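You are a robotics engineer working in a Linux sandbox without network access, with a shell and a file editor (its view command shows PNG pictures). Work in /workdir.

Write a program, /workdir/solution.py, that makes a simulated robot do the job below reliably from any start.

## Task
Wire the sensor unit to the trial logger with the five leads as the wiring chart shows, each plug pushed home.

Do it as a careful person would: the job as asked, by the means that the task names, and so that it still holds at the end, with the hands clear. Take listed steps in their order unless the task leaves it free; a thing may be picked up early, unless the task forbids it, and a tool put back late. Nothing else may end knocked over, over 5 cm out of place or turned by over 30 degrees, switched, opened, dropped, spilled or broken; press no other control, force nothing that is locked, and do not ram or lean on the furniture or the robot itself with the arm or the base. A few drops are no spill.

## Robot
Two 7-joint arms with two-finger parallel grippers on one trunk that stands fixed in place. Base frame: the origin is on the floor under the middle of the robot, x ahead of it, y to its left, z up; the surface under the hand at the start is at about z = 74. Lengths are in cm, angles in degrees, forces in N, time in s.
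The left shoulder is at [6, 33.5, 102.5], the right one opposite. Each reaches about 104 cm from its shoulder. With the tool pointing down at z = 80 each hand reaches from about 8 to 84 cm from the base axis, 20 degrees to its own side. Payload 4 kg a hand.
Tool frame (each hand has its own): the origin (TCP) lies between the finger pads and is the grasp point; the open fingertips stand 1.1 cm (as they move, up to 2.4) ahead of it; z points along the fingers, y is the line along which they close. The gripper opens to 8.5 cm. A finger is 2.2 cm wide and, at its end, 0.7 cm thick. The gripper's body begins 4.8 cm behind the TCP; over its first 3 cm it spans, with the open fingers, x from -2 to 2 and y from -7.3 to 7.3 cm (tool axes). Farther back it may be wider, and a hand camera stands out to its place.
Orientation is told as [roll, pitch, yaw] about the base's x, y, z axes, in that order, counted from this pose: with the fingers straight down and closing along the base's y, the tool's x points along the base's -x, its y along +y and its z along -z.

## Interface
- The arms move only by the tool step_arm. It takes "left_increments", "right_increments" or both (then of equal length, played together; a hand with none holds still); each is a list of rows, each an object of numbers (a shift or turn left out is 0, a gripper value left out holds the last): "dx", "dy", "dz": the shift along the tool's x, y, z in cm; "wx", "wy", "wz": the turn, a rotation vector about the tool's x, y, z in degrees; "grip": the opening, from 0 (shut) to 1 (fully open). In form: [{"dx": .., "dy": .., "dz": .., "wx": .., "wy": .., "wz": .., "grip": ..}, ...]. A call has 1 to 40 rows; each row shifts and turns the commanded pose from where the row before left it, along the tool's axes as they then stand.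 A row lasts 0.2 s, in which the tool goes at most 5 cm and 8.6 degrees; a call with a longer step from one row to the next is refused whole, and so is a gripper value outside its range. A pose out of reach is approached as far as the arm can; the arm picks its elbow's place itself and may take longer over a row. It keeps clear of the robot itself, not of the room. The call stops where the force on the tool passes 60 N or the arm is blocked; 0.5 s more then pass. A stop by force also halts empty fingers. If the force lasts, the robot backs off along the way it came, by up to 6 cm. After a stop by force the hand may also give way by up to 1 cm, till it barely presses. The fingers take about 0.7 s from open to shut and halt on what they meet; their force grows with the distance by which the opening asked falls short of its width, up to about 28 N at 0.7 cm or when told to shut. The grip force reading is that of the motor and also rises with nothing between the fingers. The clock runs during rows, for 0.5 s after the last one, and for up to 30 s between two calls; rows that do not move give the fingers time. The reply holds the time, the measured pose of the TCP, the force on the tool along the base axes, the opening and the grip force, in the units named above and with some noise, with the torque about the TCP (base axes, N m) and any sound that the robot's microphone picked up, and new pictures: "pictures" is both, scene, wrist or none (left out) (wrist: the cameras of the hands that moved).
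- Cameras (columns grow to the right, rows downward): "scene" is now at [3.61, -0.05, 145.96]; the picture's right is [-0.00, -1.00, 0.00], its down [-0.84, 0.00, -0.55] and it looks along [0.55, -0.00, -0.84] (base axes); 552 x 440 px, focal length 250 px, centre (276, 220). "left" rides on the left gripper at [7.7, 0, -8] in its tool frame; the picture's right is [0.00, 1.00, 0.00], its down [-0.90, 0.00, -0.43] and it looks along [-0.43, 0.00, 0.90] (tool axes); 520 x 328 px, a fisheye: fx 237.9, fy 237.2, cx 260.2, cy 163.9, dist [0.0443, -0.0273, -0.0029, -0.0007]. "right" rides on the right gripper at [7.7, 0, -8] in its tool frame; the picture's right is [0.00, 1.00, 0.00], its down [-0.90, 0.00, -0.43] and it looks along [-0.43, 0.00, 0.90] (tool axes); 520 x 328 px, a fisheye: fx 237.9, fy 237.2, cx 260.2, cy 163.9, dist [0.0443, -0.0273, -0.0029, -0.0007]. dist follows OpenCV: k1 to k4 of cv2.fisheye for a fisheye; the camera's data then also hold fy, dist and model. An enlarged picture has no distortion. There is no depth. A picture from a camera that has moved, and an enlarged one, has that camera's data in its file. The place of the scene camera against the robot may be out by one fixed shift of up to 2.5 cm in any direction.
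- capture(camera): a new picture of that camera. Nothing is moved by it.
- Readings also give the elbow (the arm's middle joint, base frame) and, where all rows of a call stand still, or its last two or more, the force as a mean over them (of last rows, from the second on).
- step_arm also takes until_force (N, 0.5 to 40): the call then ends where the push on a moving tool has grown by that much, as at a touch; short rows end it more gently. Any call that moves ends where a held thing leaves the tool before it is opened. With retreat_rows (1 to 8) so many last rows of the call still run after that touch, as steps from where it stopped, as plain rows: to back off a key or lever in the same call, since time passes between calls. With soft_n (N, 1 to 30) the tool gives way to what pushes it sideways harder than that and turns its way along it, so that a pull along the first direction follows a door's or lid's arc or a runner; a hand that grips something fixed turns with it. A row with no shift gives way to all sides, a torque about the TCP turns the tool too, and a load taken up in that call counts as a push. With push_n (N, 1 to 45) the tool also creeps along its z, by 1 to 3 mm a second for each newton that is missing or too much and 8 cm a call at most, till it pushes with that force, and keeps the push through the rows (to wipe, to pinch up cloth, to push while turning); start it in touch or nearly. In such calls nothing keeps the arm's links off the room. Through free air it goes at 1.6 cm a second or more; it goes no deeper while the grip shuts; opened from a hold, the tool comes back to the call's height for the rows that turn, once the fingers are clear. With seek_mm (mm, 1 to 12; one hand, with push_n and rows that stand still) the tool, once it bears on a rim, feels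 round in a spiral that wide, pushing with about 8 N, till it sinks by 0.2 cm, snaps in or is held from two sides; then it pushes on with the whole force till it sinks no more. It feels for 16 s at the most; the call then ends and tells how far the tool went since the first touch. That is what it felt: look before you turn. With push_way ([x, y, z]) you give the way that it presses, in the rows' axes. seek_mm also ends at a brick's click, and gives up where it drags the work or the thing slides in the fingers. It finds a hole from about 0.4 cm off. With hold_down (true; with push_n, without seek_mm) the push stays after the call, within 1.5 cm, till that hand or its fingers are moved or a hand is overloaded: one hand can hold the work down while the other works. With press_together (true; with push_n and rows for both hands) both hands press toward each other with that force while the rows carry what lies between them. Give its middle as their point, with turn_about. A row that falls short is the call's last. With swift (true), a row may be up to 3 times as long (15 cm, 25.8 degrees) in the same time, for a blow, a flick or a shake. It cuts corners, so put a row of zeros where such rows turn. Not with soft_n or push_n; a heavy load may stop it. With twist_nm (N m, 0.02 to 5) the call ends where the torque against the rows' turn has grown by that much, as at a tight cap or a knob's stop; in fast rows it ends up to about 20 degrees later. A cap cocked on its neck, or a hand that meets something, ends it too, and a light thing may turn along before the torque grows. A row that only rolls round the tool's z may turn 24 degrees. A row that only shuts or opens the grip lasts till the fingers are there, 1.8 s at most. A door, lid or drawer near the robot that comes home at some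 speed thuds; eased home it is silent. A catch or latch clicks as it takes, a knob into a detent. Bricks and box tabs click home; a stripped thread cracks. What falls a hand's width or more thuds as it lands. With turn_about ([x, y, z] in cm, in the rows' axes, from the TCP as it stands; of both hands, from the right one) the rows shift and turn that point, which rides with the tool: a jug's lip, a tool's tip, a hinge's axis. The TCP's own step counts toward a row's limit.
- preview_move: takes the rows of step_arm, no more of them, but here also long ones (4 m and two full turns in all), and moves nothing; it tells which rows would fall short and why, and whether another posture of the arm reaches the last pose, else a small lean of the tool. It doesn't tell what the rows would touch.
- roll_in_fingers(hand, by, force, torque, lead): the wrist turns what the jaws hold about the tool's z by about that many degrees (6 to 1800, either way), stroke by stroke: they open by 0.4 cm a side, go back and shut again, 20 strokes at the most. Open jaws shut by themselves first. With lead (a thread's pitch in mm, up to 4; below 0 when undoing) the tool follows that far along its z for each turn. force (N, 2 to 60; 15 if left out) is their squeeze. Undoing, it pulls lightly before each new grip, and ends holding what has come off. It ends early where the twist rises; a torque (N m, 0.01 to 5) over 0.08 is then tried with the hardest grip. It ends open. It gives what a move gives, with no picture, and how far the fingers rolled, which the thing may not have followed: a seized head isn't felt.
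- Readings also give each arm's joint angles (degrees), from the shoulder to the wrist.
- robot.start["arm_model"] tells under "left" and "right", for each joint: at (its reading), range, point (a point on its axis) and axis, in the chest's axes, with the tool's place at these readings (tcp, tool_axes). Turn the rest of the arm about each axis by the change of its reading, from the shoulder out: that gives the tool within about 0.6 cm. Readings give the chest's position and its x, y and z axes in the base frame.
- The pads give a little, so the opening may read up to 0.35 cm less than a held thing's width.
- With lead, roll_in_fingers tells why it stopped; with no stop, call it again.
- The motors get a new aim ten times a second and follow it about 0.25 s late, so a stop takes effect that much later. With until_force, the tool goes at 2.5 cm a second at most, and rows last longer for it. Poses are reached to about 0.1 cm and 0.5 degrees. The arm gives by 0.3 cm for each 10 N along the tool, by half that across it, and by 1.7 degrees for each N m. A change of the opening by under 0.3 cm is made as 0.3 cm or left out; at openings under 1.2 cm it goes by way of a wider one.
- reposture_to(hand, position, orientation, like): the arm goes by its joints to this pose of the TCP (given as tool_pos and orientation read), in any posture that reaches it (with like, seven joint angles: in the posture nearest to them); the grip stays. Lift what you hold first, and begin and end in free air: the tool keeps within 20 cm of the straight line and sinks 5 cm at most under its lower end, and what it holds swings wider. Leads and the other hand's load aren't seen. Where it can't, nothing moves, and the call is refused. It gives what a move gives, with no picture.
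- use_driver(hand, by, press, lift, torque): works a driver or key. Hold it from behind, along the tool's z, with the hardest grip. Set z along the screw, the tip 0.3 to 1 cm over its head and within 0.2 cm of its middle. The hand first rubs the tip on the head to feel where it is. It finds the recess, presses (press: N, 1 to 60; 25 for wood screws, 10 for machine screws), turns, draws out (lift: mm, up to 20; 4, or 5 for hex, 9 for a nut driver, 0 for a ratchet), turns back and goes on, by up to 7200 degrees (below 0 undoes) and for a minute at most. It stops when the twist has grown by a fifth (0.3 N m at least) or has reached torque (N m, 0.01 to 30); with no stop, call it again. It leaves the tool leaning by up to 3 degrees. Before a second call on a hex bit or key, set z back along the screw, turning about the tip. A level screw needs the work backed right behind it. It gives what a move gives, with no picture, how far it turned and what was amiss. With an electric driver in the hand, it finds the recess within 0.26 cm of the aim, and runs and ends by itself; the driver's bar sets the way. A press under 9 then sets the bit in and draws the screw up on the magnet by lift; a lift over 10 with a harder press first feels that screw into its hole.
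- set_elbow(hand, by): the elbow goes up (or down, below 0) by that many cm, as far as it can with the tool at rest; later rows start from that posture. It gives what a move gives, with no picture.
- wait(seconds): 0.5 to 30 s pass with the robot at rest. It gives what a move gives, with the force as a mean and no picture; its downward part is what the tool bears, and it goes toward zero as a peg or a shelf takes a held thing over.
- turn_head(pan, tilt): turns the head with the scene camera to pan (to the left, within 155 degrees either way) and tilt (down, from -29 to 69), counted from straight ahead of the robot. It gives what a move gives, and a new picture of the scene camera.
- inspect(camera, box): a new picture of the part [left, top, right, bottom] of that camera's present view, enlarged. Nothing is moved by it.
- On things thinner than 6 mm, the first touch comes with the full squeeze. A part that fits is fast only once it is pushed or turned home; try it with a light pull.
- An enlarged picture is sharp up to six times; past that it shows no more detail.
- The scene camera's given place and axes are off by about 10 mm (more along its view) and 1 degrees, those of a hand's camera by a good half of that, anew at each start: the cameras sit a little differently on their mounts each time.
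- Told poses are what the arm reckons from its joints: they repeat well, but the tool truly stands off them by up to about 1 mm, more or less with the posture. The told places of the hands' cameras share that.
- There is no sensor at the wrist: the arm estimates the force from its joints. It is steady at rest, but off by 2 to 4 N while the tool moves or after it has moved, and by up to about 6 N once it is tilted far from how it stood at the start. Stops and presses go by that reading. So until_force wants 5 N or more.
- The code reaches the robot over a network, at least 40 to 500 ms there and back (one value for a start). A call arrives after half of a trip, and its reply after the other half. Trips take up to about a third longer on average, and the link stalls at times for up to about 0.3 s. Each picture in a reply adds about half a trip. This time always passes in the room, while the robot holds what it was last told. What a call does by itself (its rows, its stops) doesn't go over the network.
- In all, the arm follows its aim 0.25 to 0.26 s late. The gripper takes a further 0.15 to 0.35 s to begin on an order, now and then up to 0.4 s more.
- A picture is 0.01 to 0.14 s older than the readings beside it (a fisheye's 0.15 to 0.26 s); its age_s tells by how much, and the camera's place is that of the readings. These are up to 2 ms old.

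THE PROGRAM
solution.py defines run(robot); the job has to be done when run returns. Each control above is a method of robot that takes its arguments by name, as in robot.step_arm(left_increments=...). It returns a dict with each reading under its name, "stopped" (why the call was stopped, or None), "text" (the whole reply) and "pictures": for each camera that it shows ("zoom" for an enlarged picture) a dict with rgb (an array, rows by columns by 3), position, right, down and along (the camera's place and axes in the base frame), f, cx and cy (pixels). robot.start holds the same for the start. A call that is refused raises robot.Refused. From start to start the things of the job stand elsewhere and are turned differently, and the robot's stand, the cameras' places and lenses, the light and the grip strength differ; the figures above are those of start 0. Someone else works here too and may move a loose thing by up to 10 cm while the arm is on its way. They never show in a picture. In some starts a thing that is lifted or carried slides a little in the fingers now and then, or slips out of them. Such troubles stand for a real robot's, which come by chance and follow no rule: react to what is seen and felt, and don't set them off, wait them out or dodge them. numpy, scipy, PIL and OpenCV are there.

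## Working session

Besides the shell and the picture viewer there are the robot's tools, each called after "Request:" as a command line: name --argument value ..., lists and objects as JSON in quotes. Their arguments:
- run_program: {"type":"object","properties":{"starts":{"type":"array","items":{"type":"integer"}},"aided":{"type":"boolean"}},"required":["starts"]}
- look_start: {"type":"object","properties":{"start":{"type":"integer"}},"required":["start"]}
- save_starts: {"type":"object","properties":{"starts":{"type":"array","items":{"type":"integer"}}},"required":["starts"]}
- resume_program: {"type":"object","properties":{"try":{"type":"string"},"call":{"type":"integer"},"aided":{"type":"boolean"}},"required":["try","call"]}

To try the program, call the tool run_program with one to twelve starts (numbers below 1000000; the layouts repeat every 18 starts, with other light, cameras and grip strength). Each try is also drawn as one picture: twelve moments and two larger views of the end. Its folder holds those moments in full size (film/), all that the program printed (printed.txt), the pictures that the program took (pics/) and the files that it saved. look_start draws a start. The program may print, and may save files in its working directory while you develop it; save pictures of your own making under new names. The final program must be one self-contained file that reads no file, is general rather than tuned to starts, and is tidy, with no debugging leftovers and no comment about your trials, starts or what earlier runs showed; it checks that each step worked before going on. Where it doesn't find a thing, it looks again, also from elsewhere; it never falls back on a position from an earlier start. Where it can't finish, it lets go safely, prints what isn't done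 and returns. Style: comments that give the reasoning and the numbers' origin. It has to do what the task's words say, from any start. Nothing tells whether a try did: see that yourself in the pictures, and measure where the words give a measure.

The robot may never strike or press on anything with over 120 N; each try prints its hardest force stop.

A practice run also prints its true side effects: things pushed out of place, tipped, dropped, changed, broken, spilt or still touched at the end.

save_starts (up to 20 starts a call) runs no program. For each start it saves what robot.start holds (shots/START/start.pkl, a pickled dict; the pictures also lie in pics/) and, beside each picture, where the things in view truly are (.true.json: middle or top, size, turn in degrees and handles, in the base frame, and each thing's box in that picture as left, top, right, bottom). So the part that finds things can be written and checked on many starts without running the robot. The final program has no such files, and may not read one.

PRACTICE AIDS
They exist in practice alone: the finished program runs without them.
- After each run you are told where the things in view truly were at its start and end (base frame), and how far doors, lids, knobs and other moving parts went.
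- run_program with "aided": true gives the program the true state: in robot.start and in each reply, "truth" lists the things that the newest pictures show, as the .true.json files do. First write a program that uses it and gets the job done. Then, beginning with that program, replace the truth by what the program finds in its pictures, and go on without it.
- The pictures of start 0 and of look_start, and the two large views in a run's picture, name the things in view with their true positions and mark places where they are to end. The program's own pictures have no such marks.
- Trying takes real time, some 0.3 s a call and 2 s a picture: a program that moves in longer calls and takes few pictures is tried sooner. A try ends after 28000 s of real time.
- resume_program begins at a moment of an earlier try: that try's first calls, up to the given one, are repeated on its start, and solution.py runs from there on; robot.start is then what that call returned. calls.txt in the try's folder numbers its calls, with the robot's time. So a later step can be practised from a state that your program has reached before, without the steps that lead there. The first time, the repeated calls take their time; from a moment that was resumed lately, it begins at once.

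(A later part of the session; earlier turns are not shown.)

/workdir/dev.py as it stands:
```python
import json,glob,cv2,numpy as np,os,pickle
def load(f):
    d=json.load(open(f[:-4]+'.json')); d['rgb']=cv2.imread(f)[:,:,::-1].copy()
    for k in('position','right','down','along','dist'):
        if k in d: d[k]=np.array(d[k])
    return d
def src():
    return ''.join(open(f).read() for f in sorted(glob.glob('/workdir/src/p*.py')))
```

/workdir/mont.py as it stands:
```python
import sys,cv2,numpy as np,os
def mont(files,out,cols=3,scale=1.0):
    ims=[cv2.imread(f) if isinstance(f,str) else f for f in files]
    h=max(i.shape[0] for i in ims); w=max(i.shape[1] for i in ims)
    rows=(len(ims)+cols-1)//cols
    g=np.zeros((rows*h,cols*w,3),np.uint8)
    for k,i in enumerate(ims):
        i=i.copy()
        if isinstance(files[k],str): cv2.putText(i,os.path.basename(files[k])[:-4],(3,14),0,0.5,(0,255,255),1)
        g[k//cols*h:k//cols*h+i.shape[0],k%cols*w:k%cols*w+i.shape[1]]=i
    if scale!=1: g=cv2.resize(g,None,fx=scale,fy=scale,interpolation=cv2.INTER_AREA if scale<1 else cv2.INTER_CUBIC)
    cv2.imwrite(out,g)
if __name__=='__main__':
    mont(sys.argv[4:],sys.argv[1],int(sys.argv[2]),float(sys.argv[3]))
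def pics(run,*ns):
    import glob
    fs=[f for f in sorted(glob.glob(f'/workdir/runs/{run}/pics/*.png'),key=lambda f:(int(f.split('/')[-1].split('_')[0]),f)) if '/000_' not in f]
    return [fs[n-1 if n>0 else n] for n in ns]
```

```bash
cd /workdir && cat src/p3_plug.py && cat src/p9_job.py
```

```text
# ---------------------------------------------------------------------------
# Plugs and cords
# ---------------------------------------------------------------------------
TIP = BARREL_LENGTH / 2 + PIN_LENGTH      # from the barrel's middle


class Plug:
    """`middle` is the middle of the barrel and `axis` points from there to the pin's tip."""

    def __init__(self, colour, middle, axis):
        self.colour, self.middle, self.axis = colour, np.array(middle, float), unit(axis)

    def at(self, along):
        return self.middle + np.asarray(along, float)[..., None] * self.axis

    def outline(self, eye, with_pin):
        """The edges of barrel, sleeve and pin as seen from `eye`, for fit_outline."""
        to_eye = eye - self.middle
        near = to_eye - (to_eye @ self.axis) * self.axis
        gap, near = np.linalg.norm(near), unit(near)
        across = np.cross(self.axis, near)
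        half, points, directions = BARREL_LENGTH / 2, [], []
        tail = -half - SLEEVE_LENGTH
        for ends, radii, count in (((-half + 0.15, half - 0.15), (BARREL_RADIUS,) * 2, 14),
                                   ((-half - 0.2, tail + 0.2), (0.38, 0.30), 3),
                                   ((half + 0.5, TIP - 0.4), (PIN_RADIUS,) * 2, 9))[:2 + with_pin]:
            radius = np.linspace(*radii, count)[:, None]
            for side in (-1, 1):
                points.append(self.at(np.linspace(*ends, count)) + radius * (side * across + radius / gap * near))
                directions.append(np.tile(self.axis, (count, 1)))
        # An end that faces the eye shows the far half of its rim, and the foot of what stands on
        # it; an end that faces away shows the near half of its rim.
        for along, radius, foot, outer, inner in ((half, BARREL_RADIUS, PIN_RADIUS, (35, 45, 55), (5, 15)),
                                                  (-half, BARREL_RADIUS, SLEEVE_RADIUS, (45, 52, 59), (6, 18)),
                                                  (tail, 0.27, CORD_RADIUS, (), (6, 18, 30)),
                                                  (TIP, TIP_RADIUS, None, (6, 18, 30, 42), ()))[:3 + with_pin]:
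            facing = (to_eye @ self.axis - along) * along > 0
            for angles, rim, size in ((outer, -near if facing else near, radius),
                                      (inner, near, foot if facing else radius)):
                if angles:
                    cos, sin, _ = heading(np.outer([-1, 1], angles).ravel()).T[..., None]
                    points.append(self.at(along) + size * (cos * rim + sin * across))
                    directions.append(cos * across - sin * rim)
        return np.vstack(points), np.vstack(directions)


def fit_plug(pictures, plug, shifts, turns, pivot=0.0, with_pin=True):
    """Refines a plug's pose. It may be off by the three `shifts` (vectors, cm) and the two `turns`
    (rotation vectors, degrees) about the point `pivot` cm along it. Also returns the share of
    its outline that was seen."""
    def posed(x):
        axis = Rotation.from_rotvec(x[3:] @ np.array(turns), degrees=True).apply(plug.axis)
        return Plug(plug.colour, plug.at(pivot) + x[:3] @ np.array(shifts) - pivot * axis, axis)

    x, found = fit_outline(pictures, lambda x, eye: posed(x).outline(eye, with_pin), np.ones(5))
    return posed(x), found.mean(1).min()


def measure_rise(picture, colour, socket):
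    """How far the plug in a socket stands above home, or None if none is seen there. The lettering
    behind an empty socket can pass for two thirds of a plug's outline."""
    home = socket + BARREL_LENGTH / 2 * UP
    toward = unit((picture.position - socket) * [1, 1, 0])
    across = np.cross(UP, toward)
    plug, seen = fit_plug([picture], Plug(colour, home + 0.5 * UP, -UP), [UP, 0.02 * toward, 0.12 * across],
                          [2 * toward, across], pivot=BARREL_LENGTH / 2, with_pin=False)
    return plug.middle[2] - home[2] if seen > 0.72 else None


# Each lead's colour beside that of the table top, which cancels light and colour cast: with
# l = log(colour / table), the values are l(red) - l(green), l(blue) - l(green) and the largest l.
TINTS = {"red": (0.85, 0.08, 0.0), "blue": (-0.45, 0.72, 0.25), "yellow": (0.09, -0.94, 0.17),
         "green": (-0.73, -0.30, -0.1), "white": (-0.08, 0.16, 0.55)}


def colour_maps(rgb, table):
    """For each lead, how much of its colour each cell has (0 to 1); also how black it is."""
    level = np.log((rgb + 4) / (table + 4))
    hue = level[..., [0, 2]] - level[..., 1:2]
    light = level.max(-1)
    maps = {}
    for colour, tint in TINTS.items():
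        tint = np.float32(tint[:2])
        if colour == "white":
            maps[colour] = (np.clip(level[..., 2] / 0.25 - 0.6, 0, 1)
                            * np.clip(3 - np.linalg.norm(hue - tint, axis=-1) / 0.12, 0, 1))
        else:
            share = hue @ tint / (tint @ tint)
            astray = np.linalg.norm(hue - share[..., None] * tint, axis=-1) / np.maximum(share, 0.1)
            maps[colour] = (np.clip(share / 0.35 - 0.7, 0, 1) * np.clip(3 - astray / 0.2, 0, 1)
                            * np.clip(light / 0.3 + 4, 0, 1))
    maps["black"] = np.clip(-light / 0.6 - 0.5, 0, 1)
    return {name: values.astype(np.float32) for name, values in maps.items()}


def find_plugs(plan, maps, colour):
    """Plugs of that colour that lie on the plan, best first, as (score, plug). A plug is a
    barrel-sized patch with none of its colour beside it or ahead, and a black sleeve behind."""
    own = maps[colour]
    blobs = blur(own, 0.55 / plan.step) - blur(own, 1.6 / plan.step)
    size = 2 * int(1.2 / plan.step) + 1
    rows, columns = np.nonzero((blobs == cv2.dilate(blobs, np.ones((size, size), np.uint8))) & (blobs > 0.17))
    azimuths = np.arange(0, 360, 5.0)
    shifts = np.array([(x, y, 0) for x in np.arange(-0.6, 0.7, 0.2) for y in np.arange(-0.6, 0.7, 0.2)])
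    found = []
    for k in np.argsort(-blobs[rows, columns])[:25]:
        middles = plan.place((columns[k], rows[k])) + shifts

        def mean(image, alongs, acrosses):
            along, across = (g.ravel()[:, None] for g in np.meshgrid(alongs, acrosses))
            offsets = along * heading(azimuths)[:, None] + across * heading(azimuths + 90)[:, None]
            cells = plan.cell(middles[:, None, None] + offsets).astype(np.float32)
            return cv2.remap(image, cells.reshape(-1, len(along), 2), None, cv2.INTER_LINEAR).mean(1)

        body = np.linspace(-1.35, 1.35, 5)
        score = (mean(own, body, [-0.45, 0, 0.45]) - mean(own, body, [-1.15, 1.15]) - mean(own, [2.1, 2.6], [-0.5, 0.5])
                 - 0.5 * mean(own, [-2.1], [-0.4, 0, 0.4]) + 0.5 * mean(maps["black"], [-1.95, -2.3], [-0.1, 0.1])
                 + 0.2 * (mean(own, [-3.0, -3.5, -4.0], [0]) - mean(own, [3.0, 3.5, 4.0], [0]))) / 1.7
        shift, azimuth = divmod(int(score.argmax()), len(azimuths))
        found.append((float(score.max()), Plug(colour, middles[shift], heading(azimuths[azimuth]))))
    kept = []
    for score, plug in sorted(found, key=lambda item: -item[0]):
        if all(np.linalg.norm(plug.middle - other.middle) > 2 for _, other in kept):
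            kept.append((score, plug))
    return kept


# ---------------------------------------------------------------------------
# The order of work
# ---------------------------------------------------------------------------
class Job(Hands):
    def __init__(self, robot):
        super().__init__(robot)
        self.attempts = Counter()                  # by (what, colour, ...)
        self.field = None                          # the places at which plugs may be laid

    # --- Finding room for a plug ---------------------------------------------------------------
    def mark_field(self):
        """The leads lie on the table, so it reaches at least as far as they do."""
        plugs = np.array([plug.middle for colour in COLOURS for plug in self.table.plugs(colour)[:2]] + [self.middle])
        (near, right, _), (_, left, _) = plugs.min(0), plugs.max(0)
        self.field = corners_of(np.arange(near + 3, self.middle[0] - BOX_HALF_WIDTH, 1.5),
                                np.arange(right - 3, left + 3, 1.5), [self.height + BARREL_RADIUS])

    def has_room(self, plug, spare):
        held = leaning_hold(plug.colour, 50.0)
        return self.fits(pose_holding(held, plug), opening_for(held) + 2 * spare)

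    def is_crowded(self, plug):
        return self.table.crowding(plug) > 0.08    # cm^2, which is 0.2 cm of a cord

    def hindrance(self, plug, socket):
        """A cost for how a lead's second plug will fare while the first goes to that socket. The cord
        turns it away from the socket and drags it nearer, perhaps against a box."""
        away = (plug.middle - socket) * [1, 1, 0]
        drag = max(0, np.linalg.norm(away) - SLACK_REACH)
        left = Plug(plug.colour, plug.middle - drag * unit(away), unit(away) + (0.3 if drag else 1) * plug.axis)
        snags = self.gap(np.linspace(plug.middle, left.at(-3), 6)).min() < 2.5
        return drag / 2 + 40 * (not self.has_room(left, 1)) + 100 * snags

    def clear_places(self, colour, anchor, nearest, farthest, cost_of):
        """The best places for a plug, well apart, that leave room for the fingers. The cord comes
        from `anchor`; it is stiff, so it has to stay nearly in line or it would turn the plug back."""
        room, places, kept = self.table.room(colour), [], []
        for middle, bend in itertools.product(self.field, (-24, -12, 0, 12, 24)):
            if nearest < level_distance(middle, anchor) < farthest:
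                place = Plug(colour, middle, heading(azimuth_of(middle - anchor) + bend))
                short = np.maximum(0, [3.5, 3.5, 1.5] - self.table.along(room, place.at([-2, 0, 3.5])))
                if short[:2].max() < 1.3 and self.gap(place.at([-2, TIP])).min() > 4:
                    places.append((0.3 * abs(bend) + 6 * short.sum() + cost_of(place), place))
        for cost, place in sorted(places, key=first):
            if cost < np.inf and len(kept) < 14 and all(level_distance(place.at(3), other.at(3)) > 3 for other in kept):
                kept.append(place)
        return kept

    def lane_ends(self, colour):
        """Places for a plug at both ends of the three emptiest lanes across the table."""
        room, ys = self.table.room(colour), self.middle[1] + np.linspace(-26, 26, 27)
        lanes = [corners_of([x], ys, self.field[0, 2:]) for x in np.unique(self.field[:, 0])]
        lanes.sort(key=lambda lane: -np.minimum(self.table.along(room, lane), 4).mean() - min(self.gap(lane).min(), 12))
        return [Plug(colour, lane[end], lane[end] - lane[-1 - end]) for lane in lanes[:3] for end in (0, -1)]

    def try_shift(self, plug, places, under=None):
        """Moves a plug to the first of the places to which a hand can bring it."""
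        for place in places:
            plan = self.plan_shift(plug, place)
            if plan:
                self.shift(plug, place, plan, under)
                return True
        return False

    # --- Things to do with a lead; each returns whether it was possible -------------------------
    def tether(self, lead, which):
        """Where the cord of the plug for that box comes from."""
        other = lead.plugs.get(1 - which)
        return other.middle if other else self.socket(lead.colour, 1 - which) + 5 * UP

    def try_plugging(self, lead, which, plan):
        self.plug_in(lead.plugs[which], which, plan)
        return True

    def try_laying_anew(self, lead, which):
        """Moves a plug to a near place from which it can well be plugged in."""
        plug, anchor, socket = lead.plugs[which], self.tether(lead, which), self.socket(lead.colour, 1 - which)
        both = len(lead.plugs) == 2
        # A cord on the table is not shortened, as it would buckle toward the boxes.
        reach = ((min(level_distance(plug.middle, anchor), LEAD_LENGTH - 2) - 1, LEAD_LENGTH + 3) if both
                 else (SLACK_REACH - 12, SLACK_REACH + 1))
        # A plug that has sprung back shows that its cord comes round something, such as other
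        # plugs. Every second attempt therefore swings it about the sockets that it points from.
        pivot = anchor
        if not both and self.attempts["try_laying_anew", lead.colour, which] % 2 == 0:
            sockets = [box.socket(index) for box in self.boxes for index in range(5)]
            pivot = min(plug.at(-np.arange(10, SLACK_REACH)),
                        key=lambda point: min(level_distance(point, other) for other in sockets))
            reach = level_distance(plug.middle, pivot) + np.array([-5, 2])

        def cost_of(place):
            distance = level_distance(place.middle, plug.middle)
            if not 3 < distance < 30 or not self.has_room(place, 2):
                return np.inf
            # The arms take best what points sideways, and a slack cord would push the plug about.
            askew = abs(abs(azimuth_of(place.axis)) - 90)
            trouble = self.hindrance(place, socket) if both else max(0, 28 - level_distance(place.middle, anchor))
            return distance + askew / 10 + trouble / 2

        ways = {}
        plans = ((self.plan_plugging(place, which, anchor, ways, (50.0, 60.0)), place)
                 for place in self.clear_places(lead.colour, pivot, *reach, cost_of))
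        return self.try_shift(plug, (place for rank, (plan, place) in enumerate(plans)
                                     if plan and plan.cost < HANDY - 35 + 6 * rank))

    def try_freeing(self, lead, which):
        """Swings a cord out from under a box by one of its plugs, and draws it straight."""
        plug, anchor = lead.plugs[which], self.tether(lead, which)

        def cost_of(place):
            clearance = self.boxes[lead.under].distance(np.linspace(anchor, place.middle, 25)).min()
            return level_distance(place.middle, plug.middle) + 10 * max(0, 2.5 - clearance)

        places = self.clear_places(lead.colour, anchor, LEAD_LENGTH - 2, LEAD_LENGTH + 5, cost_of)
        return self.try_shift(plug, places, lead.under)

    def try_searching(self, _):
        self.look_closer()
        return True

    def try_laying_out(self, lead, which):
        """Starts afresh with a lead whose other plug has got where it cannot be seen or taken."""
        colour, plug = lead.colour, lead.plugs.get(which)
        if plug:
            plan = self.plan_shift(plug, plug)
            if not plan:
                return False
            _, arm, held, route = plan
            resort = self.take(arm, route, held, plug)
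        else:
            arm, held, resort = self.unplug(colour, which)
        self.lay_out(arm, held, self.lane_ends(colour), resort)
        self.attempts = Counter({key: count for key, count in self.attempts.items()
                                 if key[1] != colour or key[0] == "try_laying_out"})
        del self.setbacks[colour]
        return True

    # --- What comes next -----------------------------------------------------------------------
    def sight_lead(self, colour):
        """A cord under a box is freed while the boxes are still bare, and a begun lead is finished.
        Then those on top go first, so that none is dragged along, and of these the one nearest the
        robot, which makes room for laying the others anew."""
        free = [which for which in (0, 1) if (colour, which) not in self.plugged]
        leftward = self.boxes[0].middle - self.boxes[1].middle
        plugs = sorted(self.loose_plugs(colour)[:len(free)], key=lambda plug: -plug.middle @ leftward)
        lateness, under = 0 if len(free) == 1 else 600, None
        if len(plugs) == 2:
            cord = self.table.trace(*plugs)
            # The feet stand a little way in from the walls. A cord that was behind one may still hug
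            # it unseen, so it has to show clear of the box. One that was free cannot get behind one.
            if self.pinned.get(colour, True):
                under = self.table.box_over(cord, 0.8 if colour in self.pinned else -0.8)
                self.pinned[colour] = under is not None
            lateness = (-200 if under is not None
                        else 100 + 200 * self.table.is_covered(colour, cord) - self.gap(cord).mean())
        attempts = sum(count for (_, other, *_), count in self.attempts.items() if other == colour)
        lateness += 40 * self.setbacks[colour] + 80 * max(0, attempts - 9)
        return Lead(lateness, colour, dict(zip(free, plugs)), under)

    def fresh_starts(self, lead):
        """The last resort for a lead, in the form of `options`."""
        begun = [which for colour, which in self.plugged if colour == lead.colour]
        return [(10, self.try_laying_out, (which,)) for which in begun or lead.plugs]

    def options(self, lead):
        """What might be done with a lead, as (cost, action, its arguments after the lead). Each earlier
        attempt at an action adds 30 to its cost."""
        colour, plugs, options = lead.colour, lead.plugs, []
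        if lead.under is not None:
            return [(-self.boxes[lead.under].local(plug.middle)[1], self.try_freeing, (which,))
                    for which, plug in plugs.items()]
        if any(which not in plugs and (colour, which) not in self.plugged for which in (0, 1)):
            return [(0, self.try_searching, ())] + self.fresh_starts(lead)
        for which, plug in plugs.items():
            other = plugs.get(1 - which)
            awkward = self.is_crowded(plug) or not self.has_room(plug, 0)
            hindrance = self.hindrance(plug, self.socket(colour, 1 - which)) if other else 0
            options.append((38 - 8 * awkward - hindrance / 20, self.try_laying_anew, (which,)))
            plan = self.plan_plugging(plug, which, self.tether(lead, which), {})
            if plan:
                cost = (plan.cost / 20 + 70 * (plan.cost > HANDY) + 120 * self.is_crowded(plug)
                        + (self.hindrance(other, self.socket(colour, which)) if other else 0))
                options.append((cost, self.try_plugging, (which, plan)))
        return options

    def advance(self, lead, options):
        """Does the best of the options that is possible and has not been tried five times."""
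        left = []
        for cost, action, arguments in options:
            key = action.__name__, lead.colour, *arguments[:1]
            if self.attempts[key] < 5:
                left.append((cost + 30 * self.attempts[key], key, action, arguments))
        self.glimpsed = []                         # whatever is done now may move them
        for _, key, action, arguments in sorted(left, key=first):
            self.attempts[key] += 1
            try:
                if action(lead, *arguments):
                    return True
            except Trouble:
                self.setbacks[lead.colour] += 1
                raise
            self.attempts[key] -= 1
        return False

    def recheck(self):
        """Later work may have tugged at a plug. The head measures them all to about 0.2 cm, and a hand
        goes to see one that is in doubt. Returns whether there was such a one."""
        for which, box in enumerate(self.boxes):
            picture = self.head.enlarge(box.corners(2))
            for colour in [colour for colour, k in self.plugged if k == which]:
                rise = measure_rise(picture, colour, self.socket(colour, which))
                allowed = 1 if self.plugged[colour, which] else 3
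                doubtful = rise is None or abs(rise) > 0.22 or not self.plugged[colour, which]
                if doubtful and self.attempts["revisit", colour, which] < allowed:
                    self.attempts["revisit", colour, which] += 1
                    self.revisit(colour, which)
                    return True
        return False

    def step(self):
        """Does one thing; returns False when nothing is left that can be done."""
        leads = [self.sight_lead(colour) for colour in COLOURS if not {(colour, 0), (colour, 1)} <= set(self.plugged)]
        return any(self.advance(lead, choices(lead)) for choices in (self.options, self.fresh_starts)
                   for lead in sorted(leads, key=first)) or self.recheck()

    def withdraw(self):
        """Lets go, and takes both arms out of the head's view; the one nearer the robot goes first."""
        for arm in sorted(self.arms, key=lambda arm: arm.pose[0]):
            if arm.read("finger_force") > 2:
                arm.grip(arm.read("width") + 1.2)
            if not arm.is_at(arm.rest_pose):
                self.rest(arm)

    def attempt(self, action, *arguments):
        """The action's result, or None if it went wrong. Either way the hands end up clear."""
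        try:
            return action(*arguments)
        except (Trouble, self.robot.Refused) as trouble:
            print(f"Setback: {trouble}.")
            return None
        finally:
            self.withdraw()

    def work(self):
        for arm in self.arms:                      # out to the side at the height at which they start
            arm.move(np.r_[arm.rest_pose[0] - 6, arm.side * 45, arm.pose[2:]])
        self.withdraw()
        # The head's picture spans 83 degrees: from the top of the chart to the table's near edge.
        for pan, tilt in ((0, 52), (0, 52), (8, 47), (-8, 56)):
            if self.chart is None:
                self.attempt(self.survey, pan, tilt)
        if self.chart is None:
            return
        self.mark_field()
        most = 0
        while self.attempt(self.step) is not False:
            if len(self.plugged) > most:           # the cords now lie otherwise, so what failed may work
                most = len(self.plugged)
                self.attempts.clear()
                self.setbacks.clear()
            self.look()

    def report(self):
        if self.chart is None:
            print("Not done: the boxes and the wiring chart could not be made out, so no lead is in.")
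            return
        for colour, (which, name) in itertools.product(COLOURS, enumerate(("sensor unit", "trial logger"))):
            if not self.plugged.get((colour, which)):
                state = "home in" if (colour, which) in self.plugged else "in"
                print(f"Not done: the {colour} lead is not {state} the {name}.")


def run(robot):
    job = Job(robot)
    try:
        job.work()
    finally:
        job.report()
```

```bash
cd /workdir && cat src/p2_box.py && cat src/p6_table.py
```

```text
# ---------------------------------------------------------------------------
# The two boxes
# ---------------------------------------------------------------------------
PRINT_STEP = 0.15        # cm a cell; the lettering's strokes are about this wide


class Box:
    """`middle` is the middle socket's mouth; `yaw` points along the row of sockets, to the
    right as one reads the labels. The labels are on the side that faces the robot."""

    def __init__(self, middle, yaw, print_=None):
        self.middle, self.yaw, self.print = np.array(middle, float), float(yaw), print_

    def moved(self, middle, yaw):
        return Box(middle, yaw, self.print)

    def learn_print(self, pictures):
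        self.print = print_of(*self.top_plan(PRINT_STEP, -0.4).draw(pictures), PRINT_STEP)

    def point(self, right, back=0.0, up=0.0):
        right, back, up = (np.asarray(v, float)[..., None] for v in (right, back, up))
        return self.middle + right * heading(self.yaw) + back * heading(self.yaw + 90) + up * UP

    def local(self, points):
        return (points - self.middle) @ np.array([heading(self.yaw), heading(self.yaw + 90), UP]).T

    def socket(self, index):
        return self.point((np.asarray(index) - 2) * PITCH)

    def corners(self, margin=0.0):
        signs = np.array(list(itertools.product((-1, 1), (-1, 1), (0, -1))))
        return self.point(*(signs * [BOX_HALF_LENGTH + margin, BOX_HALF_WIDTH + margin, BOX_HEIGHT]).T)

    def distance(self, points):
        """From the box's surface; below zero inside it."""
        d = (np.abs(self.local(points) + [0, 0, BOX_HEIGHT / 2])
             - [BOX_HALF_LENGTH, BOX_HALF_WIDTH, BOX_HEIGHT / 2])
        return np.linalg.norm(np.maximum(d, 0), axis=-1) + np.minimum(d.max(-1), 0)

    def top_plan(self, step, margin=0.0):
        return Plan(self.middle, self.yaw, (BOX_HALF_LENGTH + margin, BOX_HALF_WIDTH + margin), step)


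def paleness(rgb):
    """High on the white rings and print, low on both the red and the dark top."""
    return rgb[..., 1:].min(-1)


def ring_response(rgb, step):
    """How much each cell of a plan looks like a socket: a pale ring, dark inside and all round."""
    pale = np.log(paleness(rgb) + 15)
    n = int(1.6 / step)
    x, y = np.meshgrid(*[np.arange(-n, n + 1) * step] * 2)
    r, quarter = np.hypot(x, y), (np.arctan2(y, x) + np.pi / 4) // (np.pi / 2) % 4

    def mean(mask):
        return cv2.filter2D(pale, -1, (mask / mask.sum()).astype(np.float32))

    ring = (r > HOLE_RADIUS + 0.1) & (r < RING_RADIUS - 0.1)
    around = (r > RING_RADIUS + 0.15) & (r < 1.6)
    rims = np.min([mean(ring & (quarter == k)) - mean(around & (quarter == k)) for k in range(4)], 0)
    return np.maximum(np.minimum(rims, 2 * (mean(ring) - mean(r < HOLE_RADIUS - 0.1))), 0)


def is_free(picture, socket):
    """A free socket responds with 0.45 or more, one that a barrel covers with under 0.25."""
    plan = Plan(socket, 0, (2.2, 2.2), 0.1)
    response = ring_response(plan.draw([picture])[0], plan.step)
    return response[np.linalg.norm(plan.points - socket, axis=2) < 0.4].max() > 0.4


def find_rows(picture, plan):
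    """The two best rows of five free sockets on a plan, as (score, box, whether it is red)."""
    rgb, seen = plan.draw([picture])
    response = cv2.dilate(ring_response(rgb, plan.step) * seen, np.ones((3, 3), np.uint8))
    best, best_yaw = np.zeros_like(response), np.zeros_like(response)
    for yaw in np.arange(-150.0, -29.0, 1.5):       # the labels face the robot, within 60 degrees
        stride = plan.directions @ heading(yaw) * PITCH / plan.step
        five = [cv2.warpAffine(response, np.c_[np.eye(2), k * stride], response.shape[::-1]) for k in range(-2, 3)]
        total = 0.5 * (np.mean(five, 0) + np.min(five, 0))
        best_yaw[total > best] = yaw
        best = np.maximum(best, total)
    best, rows = blur(best, 1.0), []
    for _ in range(2):
        row, column = np.unravel_index(best.argmax(), best.shape)
        box = Box(plan.place((column, row)), float(best_yaw[row, column]))
        top = box.distance(plan.points) < 0.1
        red, green, _ = np.median(rgb[top], 0)
        rows.append((float(best[row, column]), box, bool(red > 1.6 * green)))
        best[box.distance(plan.points) < 4] = 0
    return rows


def sight_rings(picture, box):
    """The pixel of each free socket's middle, for a box that is known to about 0.2 cm in
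    this picture. Gives (socket index, pixel) pairs."""
    sightings = []
    for index in range(5):
        near = box.socket(index)
        if not picture.inside(picture.project(near + RING_RADIUS * heading([0, 90, 180, 270])), 4).all():
            continue

        def ring(x, _):
            angles = np.arange(0, 360, 12)
            return near + [x[0], x[1], 0] + (RING_RADIUS + x[2]) * heading(angles), heading(angles + 90)

        x, found = fit_outline([picture], ring, [0.25, 0.25, 0.06], paler=True)
        if found.mean() > 0.75:
            sightings.append((index, picture.project(near + [x[0], x[1], 0])))
    return sightings


def print_of(rgb, seen, step):
    """The rings and lettering on a plan, without the shading."""
    pale = np.log(paleness(rgb) + 15)
    return (blur(pale, 0.15 / step) - blur(pale, 0.9 / step)) * cv2.erode(seen.astype(np.float32), np.ones((7, 7)))


def track_box(pictures, box, shift, turn):
    """Where the box's top matches its remembered print best, within `shift` cm and `turn` degrees
    of where it was. The print still shows when plugs fill the sockets. Gives (box, match)."""
    step = PRINT_STEP
    plan = box.top_plan(step, shift + BOX_HALF_LENGTH * np.sin(np.radians(turn)) + 0.5)
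    image = print_of(*plan.draw(pictures), step)
    angles = np.arange(-turn, turn + 0.1, 1.5)
    turns = [cv2.getRotationMatrix2D(tuple(map(float, plan.half)), -angle, 1) for angle in angles]
    # A fine chequer is laid over the picture, or a blank patch would match anything.
    chequer = np.float32(np.indices(image.shape).sum(0) % 2 - 0.5) * 0.4 * box.print.std()
    match = np.array([cv2.matchTemplate(cv2.warpAffine(image, m, image.shape[::-1]) + chequer, box.print,
                                        cv2.TM_CCOEFF_NORMED) for m in turns])
    inner = match[1:-1, 1:-1, 1:-1]
    best = np.array(np.unravel_index(inner.argmax(), inner.shape)) + 1
    offset = [peak_offset(*(match[tuple(best + k * d)] for k in (-1, 0, 1))) for d in np.eye(3, dtype=int)]
    cell = (best + offset)[:0:-1] + np.array(box.print.shape[::-1]) // 2
    middle = plan.place(cv2.invertAffineTransform(turns[best[0]]) @ [*cell, 1])
    return box.moved(middle, box.yaw + angles[best[0]] + 1.5 * offset[0]), float(inner.max())


def follow_box(pictures, box):
    """Finds the box again. Someone may have moved it by 10 cm, but as plugs and cords hide more
    and more of its print, another place has to match clearly better than the old one."""
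    near, match = track_box(pictures, box, 1.5, 4.5)
    far, far_match = track_box(pictures, box, 13, 36)
    return track_box(pictures, far, 1, 4.5) if far_match > match + 0.1 else (near, match)


# ---------------------------------------------------------------------------
# What is where on the bench
# ---------------------------------------------------------------------------
def corners_of(xs, ys, zs):
    return np.array(list(itertools.product(xs, ys, zs)), float)


def solve_sightings(sightings, boxes, mount, mount_spread, box_spread, leeway=0.0):
    """The camera's mount and the boxes' poses that explain ring sightings, each given as (picture,
    box index, socket index, pixel). Each picture's told place may be off by about `leeway` cm of
    its own. Also gives the median miss in pixels."""
    pictures = list(dict.fromkeys(picture for picture, *_ in sightings)) if leeway else []
    count = 6 + 4 * len(boxes)

    def unpack(x):
        changes = x[6:count].reshape(-1, 4) * box_spread
        return mount + x[:6] * mount_spread, [b.moved(b.middle + d[:3], b.yaw + d[3]) for b, d in zip(boxes, changes)]

    def misses(x):
        trial, moved = unpack(x)
        off = dict(zip(pictures, x[count:].reshape(-1, 3) * leeway))
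        return np.array([picture.remounted(trial).project(moved[which].socket(index) + off.get(picture, 0)) - pixel
                         for picture, which, index, pixel in sightings])

    def residuals(x):
        miss = misses(x).ravel() / 0.4             # rings are found to about 0.4 px
        return np.r_[miss / (1 + (miss / 2) ** 2) ** 0.25, x]

    x = least_squares(residuals, np.zeros(count + 3 * len(pictures))).x
    return *unpack(x), float(np.median(np.linalg.norm(misses(x), axis=1)))


class Table:
    """The table top as some pictures show it, redrawn level at the height of lying plugs."""

    def __init__(self, pictures, plan, boxes, standing):
        self.plan, self.boxes, self.eye, self.found = plan, boxes, pictures[0].position, {}
        rgb, seen = plan.draw(pictures)
        self.behind_box = [self.shadow_of(box.corners(0.15)) for box in boxes]
        self.open = seen & ~np.any(self.behind_box, 0)
        near_boxes = np.min([box.distance(plan.points[::4, ::4]) for box in boxes], 0) < 45
        sample = rgb[::4, ::4][self.open[::4, ::4] & near_boxes]
        brightness = sample.sum(1)
        self.colour = np.median(sample[brightness > 0.6 * np.percentile(brightness, 75)], 0)
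        # Shadows are soft, so the table's brightness round about tells how much light a cell gets.
        light = rgb.sum(2) / self.colour.sum()
        bare = np.float32(self.open & (np.abs(light - 0.87) < 0.37))
        shade = (blur(light * bare, 1.5 / plan.step) + 0.02) / (blur(bare, 1.5 / plan.step) + 0.02)
        self.maps = colour_maps(rgb, self.colour * shade[..., None])
        for socket in standing:                    # plugs that are in are no longer looked for
            seen &= ~self.shadow_of(socket + corners_of((-1.2, 1.2), (-1.2, 1.2), (0, 4.5)))
        for values in self.maps.values():
            values *= seen
        self.maps["red"] *= ~self.behind_box[0]
        for hidden in self.behind_box:
            self.maps["white"] *= ~hidden
            self.maps["black"] *= ~hidden

    def shadow_of(self, points):
        """The cells that a convex thing hides from the camera."""
        rays = points - self.eye
        ground = self.eye + rays * ((self.plan.middle[2] - self.eye[2]) / np.minimum(rays[:, 2:], -0.5))
        mask = np.zeros(self.plan.points.shape[:2], np.uint8)
        return cv2.fillConvexPoly(mask, cv2.convexHull(np.round(self.plan.cell(ground)).astype(np.int32)), 1) > 0

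    def plugs(self, colour, least=0.68):
        if colour not in self.found:
            self.found[colour] = find_plugs(self.plan, self.maps, colour)
        return [plug for score, plug in self.found[colour] if score > least]

    def is_clear(self, points, colour):
        """Whether the points keep off the barrels of all leads but one."""
        return all(distance_to_segment(points, plug.at(-1), plug.at(1)).min() > BARREL_RADIUS + 0.1
                   for other in COLOURS if other != colour for plug in self.plugs(other))

    def crowding(self, plug):
        """The area (cm^2) of other leads where the fingers come down beside the barrel."""
        along, across = np.meshgrid(np.arange(-2.4, 0.6, 0.1), np.arange(-2.2, 2.21, 0.1))
        points = plug.at(along) + across[..., None] * unit(np.cross(UP, plug.axis))
        others = np.max([self.maps[colour] for colour in COLOURS if colour != plug.colour], 0)
        values = cv2.remap(others, self.plan.cell(points).astype(np.float32), None, cv2.INTER_LINEAR)
        return float(values[(values > 0.4) & (np.abs(across) > 0.6)].sum() * 0.01)

    def trace(self, plug, mate):
        """The cord between two plugs: the cheapest path, where its own colour is cheap, and other
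        cords and the boxes, which may hide it, cost less than bare table."""
        own = self.maps[plug.colour]
        cover = np.max([self.maps[colour] for colour in COLOURS] + self.behind_box, 0)
        cost = cv2.resize(1 + (1 - blur(own, 0.6)) ** 2 * (30 - 20 * cover), None, fx=0.5, fy=0.5,
                          interpolation=cv2.INTER_AREA)
        index = np.arange(cost.size).reshape(cost.shape)
        pairs = [(index[:, :-1], index[:, 1:], 1), (index[:-1], index[1:], 1),
                 (index[:-1, :-1], index[1:, 1:], 1.41), (index[:-1, 1:], index[1:, :-1], 1.41)]
        a, b = (np.concatenate([pair[k].ravel() for pair in pairs]) for k in (0, 1))
        lengths = np.concatenate([np.full(pair[0].size, pair[2]) for pair in pairs])
        graph = csr_matrix(((cost.flat[a] + cost.flat[b]) * lengths, (a, b)), (cost.size,) * 2)
        cells = (self.plan.cell([plug.at(-3.0), mate.at(-3.0)])[:, ::-1] / 2).astype(int)
        start, node = np.ravel_multi_index(cells.T, cost.shape, mode="clip")
        before = dijkstra(graph, directed=False, indices=start, return_predecessors=True)[1]
        path = [node]
        while path[-1] != start:
            path.append(before[path[-1]])
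        return self.plan.place(2 * np.array(np.unravel_index(path[::-1], cost.shape)[::-1]).T + 0.5)

    def along(self, image, points):
        return cv2.remap(image, self.plan.cell(points)[None].astype(np.float32), None, cv2.INTER_LINEAR)[0]

    def is_covered(self, colour, cord):
        """Whether another lead lies over a cord: a crossing hides 0.25 cm of it or more."""
        gone = self.along(cv2.dilate(self.maps[colour], np.ones((2, 2))), cord) < 0.3
        return any(2 * self.plan.step * self.along(self.maps[other], cord)[gone].sum() > 0.15
                   for other in COLOURS if other != colour)

    def room(self, colour):
        """For each cell, how far it is from the nearest other lead."""
        others = np.max([self.maps[other] for other in COLOURS if other != colour], 0)
        return cv2.distanceTransform((others < 0.5).astype(np.uint8), cv2.DIST_L2, 5) * self.plan.step

    def box_over(self, cord, margin):
        """The index of a box that a cord comes nearer than `margin`, which is below zero under it."""
        return next((k for k, box in enumerate(self.boxes) if box.distance(cord + 1.7 * UP).min() < margin), None)
```

```bash
cd /workdir && cat pic.py && cat t_cal2.py && cat replay.py | head -60 && for k in 79435 81566 83697; do python3 pic.py 038_start$k v/a$k.png 2 1.2 -2 -1; done; ls runs/038_start78389 runs/038_start78389/pics | head -60
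```

```text
# python3 pic.py run out cols scale n1 n2 ...   (n = pic number in log.txt; negative from the end)
import sys,glob
from mont import mont
fs=[f for f in sorted(glob.glob(f'/workdir/runs/{sys.argv[1]}/pics/*.png'),key=lambda f:(int(f.split('/')[-1].split('_')[0]),f)) if '/000_' not in f]
mont([fs[int(n)-1 if int(n)>0 else int(n)] for n in sys.argv[5:]],sys.argv[2],int(sys.argv[3]),float(sys.argv[4]))
from replay import *
import sys,time
class H:
    def __init__(s,fs): s.fs=list(fs); s.mount=np.zeros(6)
    def enlarge(s,p): return Picture(load(s.fs.pop(0)),s.mount)
run=sys.argv[1]
fs=[f for f in sorted(glob.glob(f'/workdir/runs/{run}/pics/*.png'),key=lambda f:(int(f.split('/')[-1].split('_')[0]),f)) if '/000_' not in f]
b=Bench.__new__(Bench); b.height=74.0; b.head=H(fs[1:3]); b.find_boxes()
print(b.head.mount,[(x.middle.round(2),round(x.yaw,1)) for x in b.boxes])
guess=box=b.boxes[0]; mount=np.zeros(6); sightings=[]; ims=[]
for f in fs[3:7]:
    picture=Picture(load(f),mount)
    seen, match = max((track_box([picture], box.moved(box.middle + rise * UP, box.yaw), 7, 4.5) for rise in np.arange(-2, 2.1, 0.5)), key=lambda result: result[1])
    new = [(picture, 0, index, pixel) for index, pixel in sight_rings(picture, seen)]
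    sightings+=new
    mount,(box,),miss=solve_sightings(sightings, [guess], np.zeros(6), [0.6, 0.6, 0.9, 0.6, 0.6, 0.6], [3, 3, 0.2, 3])
    print(f[-12:],seen.middle.round(2),round(seen.yaw,1),round(match,2),len(new),'|',mount.round(2),box.middle.round(2),round(box.yaw,1),round(miss,2))
    print('   ',[np.round(p.remounted(mount).project(box.socket(i))-px,1).tolist() for p,_,i,px in sightings])
    im=cv2.resize(cv2.imread(f),None,fx=2,fy=2)
    for _,_,i,px in new: cv2.circle(im,tuple(int(v) for v in (px+.5)*2),2,(0,255,0),-1)
    ims.append(im)
cv2.imwrite('v/a.png',np.vstack([np.hstack(ims[:2]),np.hstack(ims[2:])]))
def solve(S,extra,prior=3):
    def mis(x):
        b=guess.moved(guess.middle+x[6:9],guess.yaw+x[9]); out=[]
        for p,_,i,px in S:
            q=p.remounted(x[:6])
            if extra:
                q.focal=p.focal*(1+x[10]/100); q.centre=p.centre+x[11:13]
            out.append(q.project(b.socket(i))-px)
        return np.array(out)
    r=least_squares(lambda x:np.r_[mis(x).ravel()/0.2,x/prior/3],np.zeros(13))
    print(extra,r.x.round(2),(guess.middle+r.x[6:9]).round(2),round(guess.yaw+r.x[9],1),np.linalg.norm(mis(r.x),axis=1).round(1).tolist())
solve(sightings,0);solve(sightings,1)
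for k in range(4): solve(sightings[:5*k]+sightings[5*k+5:],0)
for f in fs[3:7]: print(open(f[:-4]+'.json').read()[:170],load(f)['age_s'])
print('free rings')
def solve2(S):
    def mis(x):
        P=np.array([guess.socket(i) for i in range(5)])+x[6:].reshape(5,3)
        return np.array([p.remounted(x[:6]).project(P[i])-px for p,_,i,px in S])
    r=least_squares(lambda x:np.r_[mis(x).ravel()/0.2,x[:6]/0.7,x[6:]/5],np.zeros(21))
    P=np.array([guess.socket(i) for i in range(5)])+r.x[6:].reshape(5,3)
    print(r.x[:6].round(2)); print(P.round(2)); print(np.linalg.norm(np.diff(P,axis=0),axis=1).round(3)); print(np.linalg.norm(mis(r.x),axis=1).round(1).tolist())
solve2(sightings)
print('per view errors, true box')
def solve3(S,sp,sr,box=None):
    views=list(dict.fromkeys(id(p) for p,*_ in S))
    def mis(x):
        b=(box or guess); b=b.moved(b.middle+x[6:9]*([3,3,.2] if box is None else [.05,.05,.02]),b.yaw+x[9]*(3 if box is None else .4))
        out=[]
        for p,_,i,px in S:
            q=p.remounted(x[:6]*[.6,.6,.9,.6,.6,.6]); e=x[10+6*views.index(id(p)):][:6]
            R=Rotation.from_rotvec(e[3:]*sr,degrees=True).as_matrix(); tcp=q.position+[0,0,0]
            q.position=q.position+e[:3]*sp; q.axes=q.axes@R.T
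            out.append(q.project(b.socket(i))-px)
        return np.array(out),b
    r=least_squares(lambda x:np.r_[mis(x)[0].ravel()/0.15,x],np.zeros(10+6*len(views)))
    m,b=mis(r.x)
    print('cost',round(r.cost,1),'mount',(r.x[:6]*[.6,.6,.9,.6,.6,.6]).round(2),b.middle.round(2),round(b.yaw,1),'miss',np.median(np.linalg.norm(m,axis=1)).round(2))
    print((r.x[10:].reshape(-1,6)*[sp,sp,sp,sr,sr,sr]).round(2))
solve3(sightings,.1,.1); solve3(sightings,.3,.3)
solve3(sightings,.1,.1,guess.moved(np.array([55.5,17.64,78.8]),-97.0))
solve3(sightings,.3,.3,guess.moved(np.array([55.5,17.64,78.8]),-97.0))
import re
from dev import *
from mont import *
exec(src())
class Replay:
    def __init__(s,run):
        s.run=run; s.L=L=open(f'/workdir/runs/{run}/log.txt').read().split('\n')
        s.fs=[f for f in sorted(glob.glob(f'/workdir/runs/{run}/pics/*.png'),key=lambda f:(int(f.split('/')[-1].split('_')[0]),f)) if '/000_' not in f]
        h=next(i for i,l in enumerate(L) if l.startswith('>> calibrate_head'))
        r=next(i for i,l in enumerate(L) if l.startswith('>> calibrate_hand [right'))
        sol=lambda a,b:[l for l in L[a:b] if 'solve_sightings' in l]
        m=lambda l:np.array(eval(re.search(r'\[(\[.*?\])',l)[1]))
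        s.mount={'left':m(sol(0,r)[-1]),'right':m(sol(0,h)[-1]),'scene':m(sol(h,h+9)[0])}
        s.boxes=[s.box(sol(0,r)[-1]),s.box(sol(0,h)[-1])]
        for k,b in enumerate(s.boxes): b.learn_print([s.pic(h+1+k)])
    def box(s,l):
        m=re.search(r'<box (\[.*?\]) (\S+)>',l); return Box(eval(m[1]),float(m[2]))
    def pic(s,i):
        m=re.search(r'(\w+) pic(\d+)',s.L[i]); return Picture(load(s.fs[int(m[2])-1]),s.mount[m[1]])
    def plug(s,l,k=0):
        m=re.findall(r'<(\w+) (\[.*?\]) az(\S+) el(\S+)>',l)[k]; return Plug(m[0],eval(m[1]),heading(float(m[2]),float(m[3])))
    def arm(s,i):
        l=next(s.L[k] for k in range(i,0,-1) if re.match(r'   #\d+ (step|repo)',s.L[k]))
        m=re.search(r' ([lr]) (\[.*?\]) o(\S+),(\S+) ',l); a=Arm.__new__(Arm); a.hand={'l':'left','r':'right'}[m[1]]
        # exact axes from the told camera
        a.reply={a.hand+'_tool_pos':eval(m[2]),a.hand+'_orientation':[0,float(m[3]),float(m[4])],a.hand+'_width':1.4}
        return a
    def find(s,start): return [i for i,l in enumerate(s.L) if l.startswith(start)]
runs/038_start78389:
calls.txt
film
film.png
pics
printed.txt
solution.py

runs/038_start78389/pics:
000_left.json
000_left.png
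000_right.json
000_right.png
000_scene.json
000_scene.png
014_scene.json
014_scene.png
015_zoom.json
015_zoom.png
016_zoom.json
016_zoom.png
022_left.json
022_left.png
026_left.json
026_left.png
030_left.json
030_left.png
034_left.json
034_left.png
041_right.json
041_right.png
045_right.json
045_right.png
049_right.json
049_right.png
053_right.json
053_right.png
057_zoom.json
057_zoom.png
058_zoom.json
058_zoom.png
059_zoom.json
059_zoom.png
060_zoom.json
060_zoom.png
061_zoom.json
061_zoom.png
062_zoom.json
062_zoom.png
063_zoom.json
063_zoom.png
068_left.json
068_left.png
076_zoom.json
076_zoom.png
082_left.json
082_left.png
085_zoom.json
085_zoom.png
096_zoom.json
```

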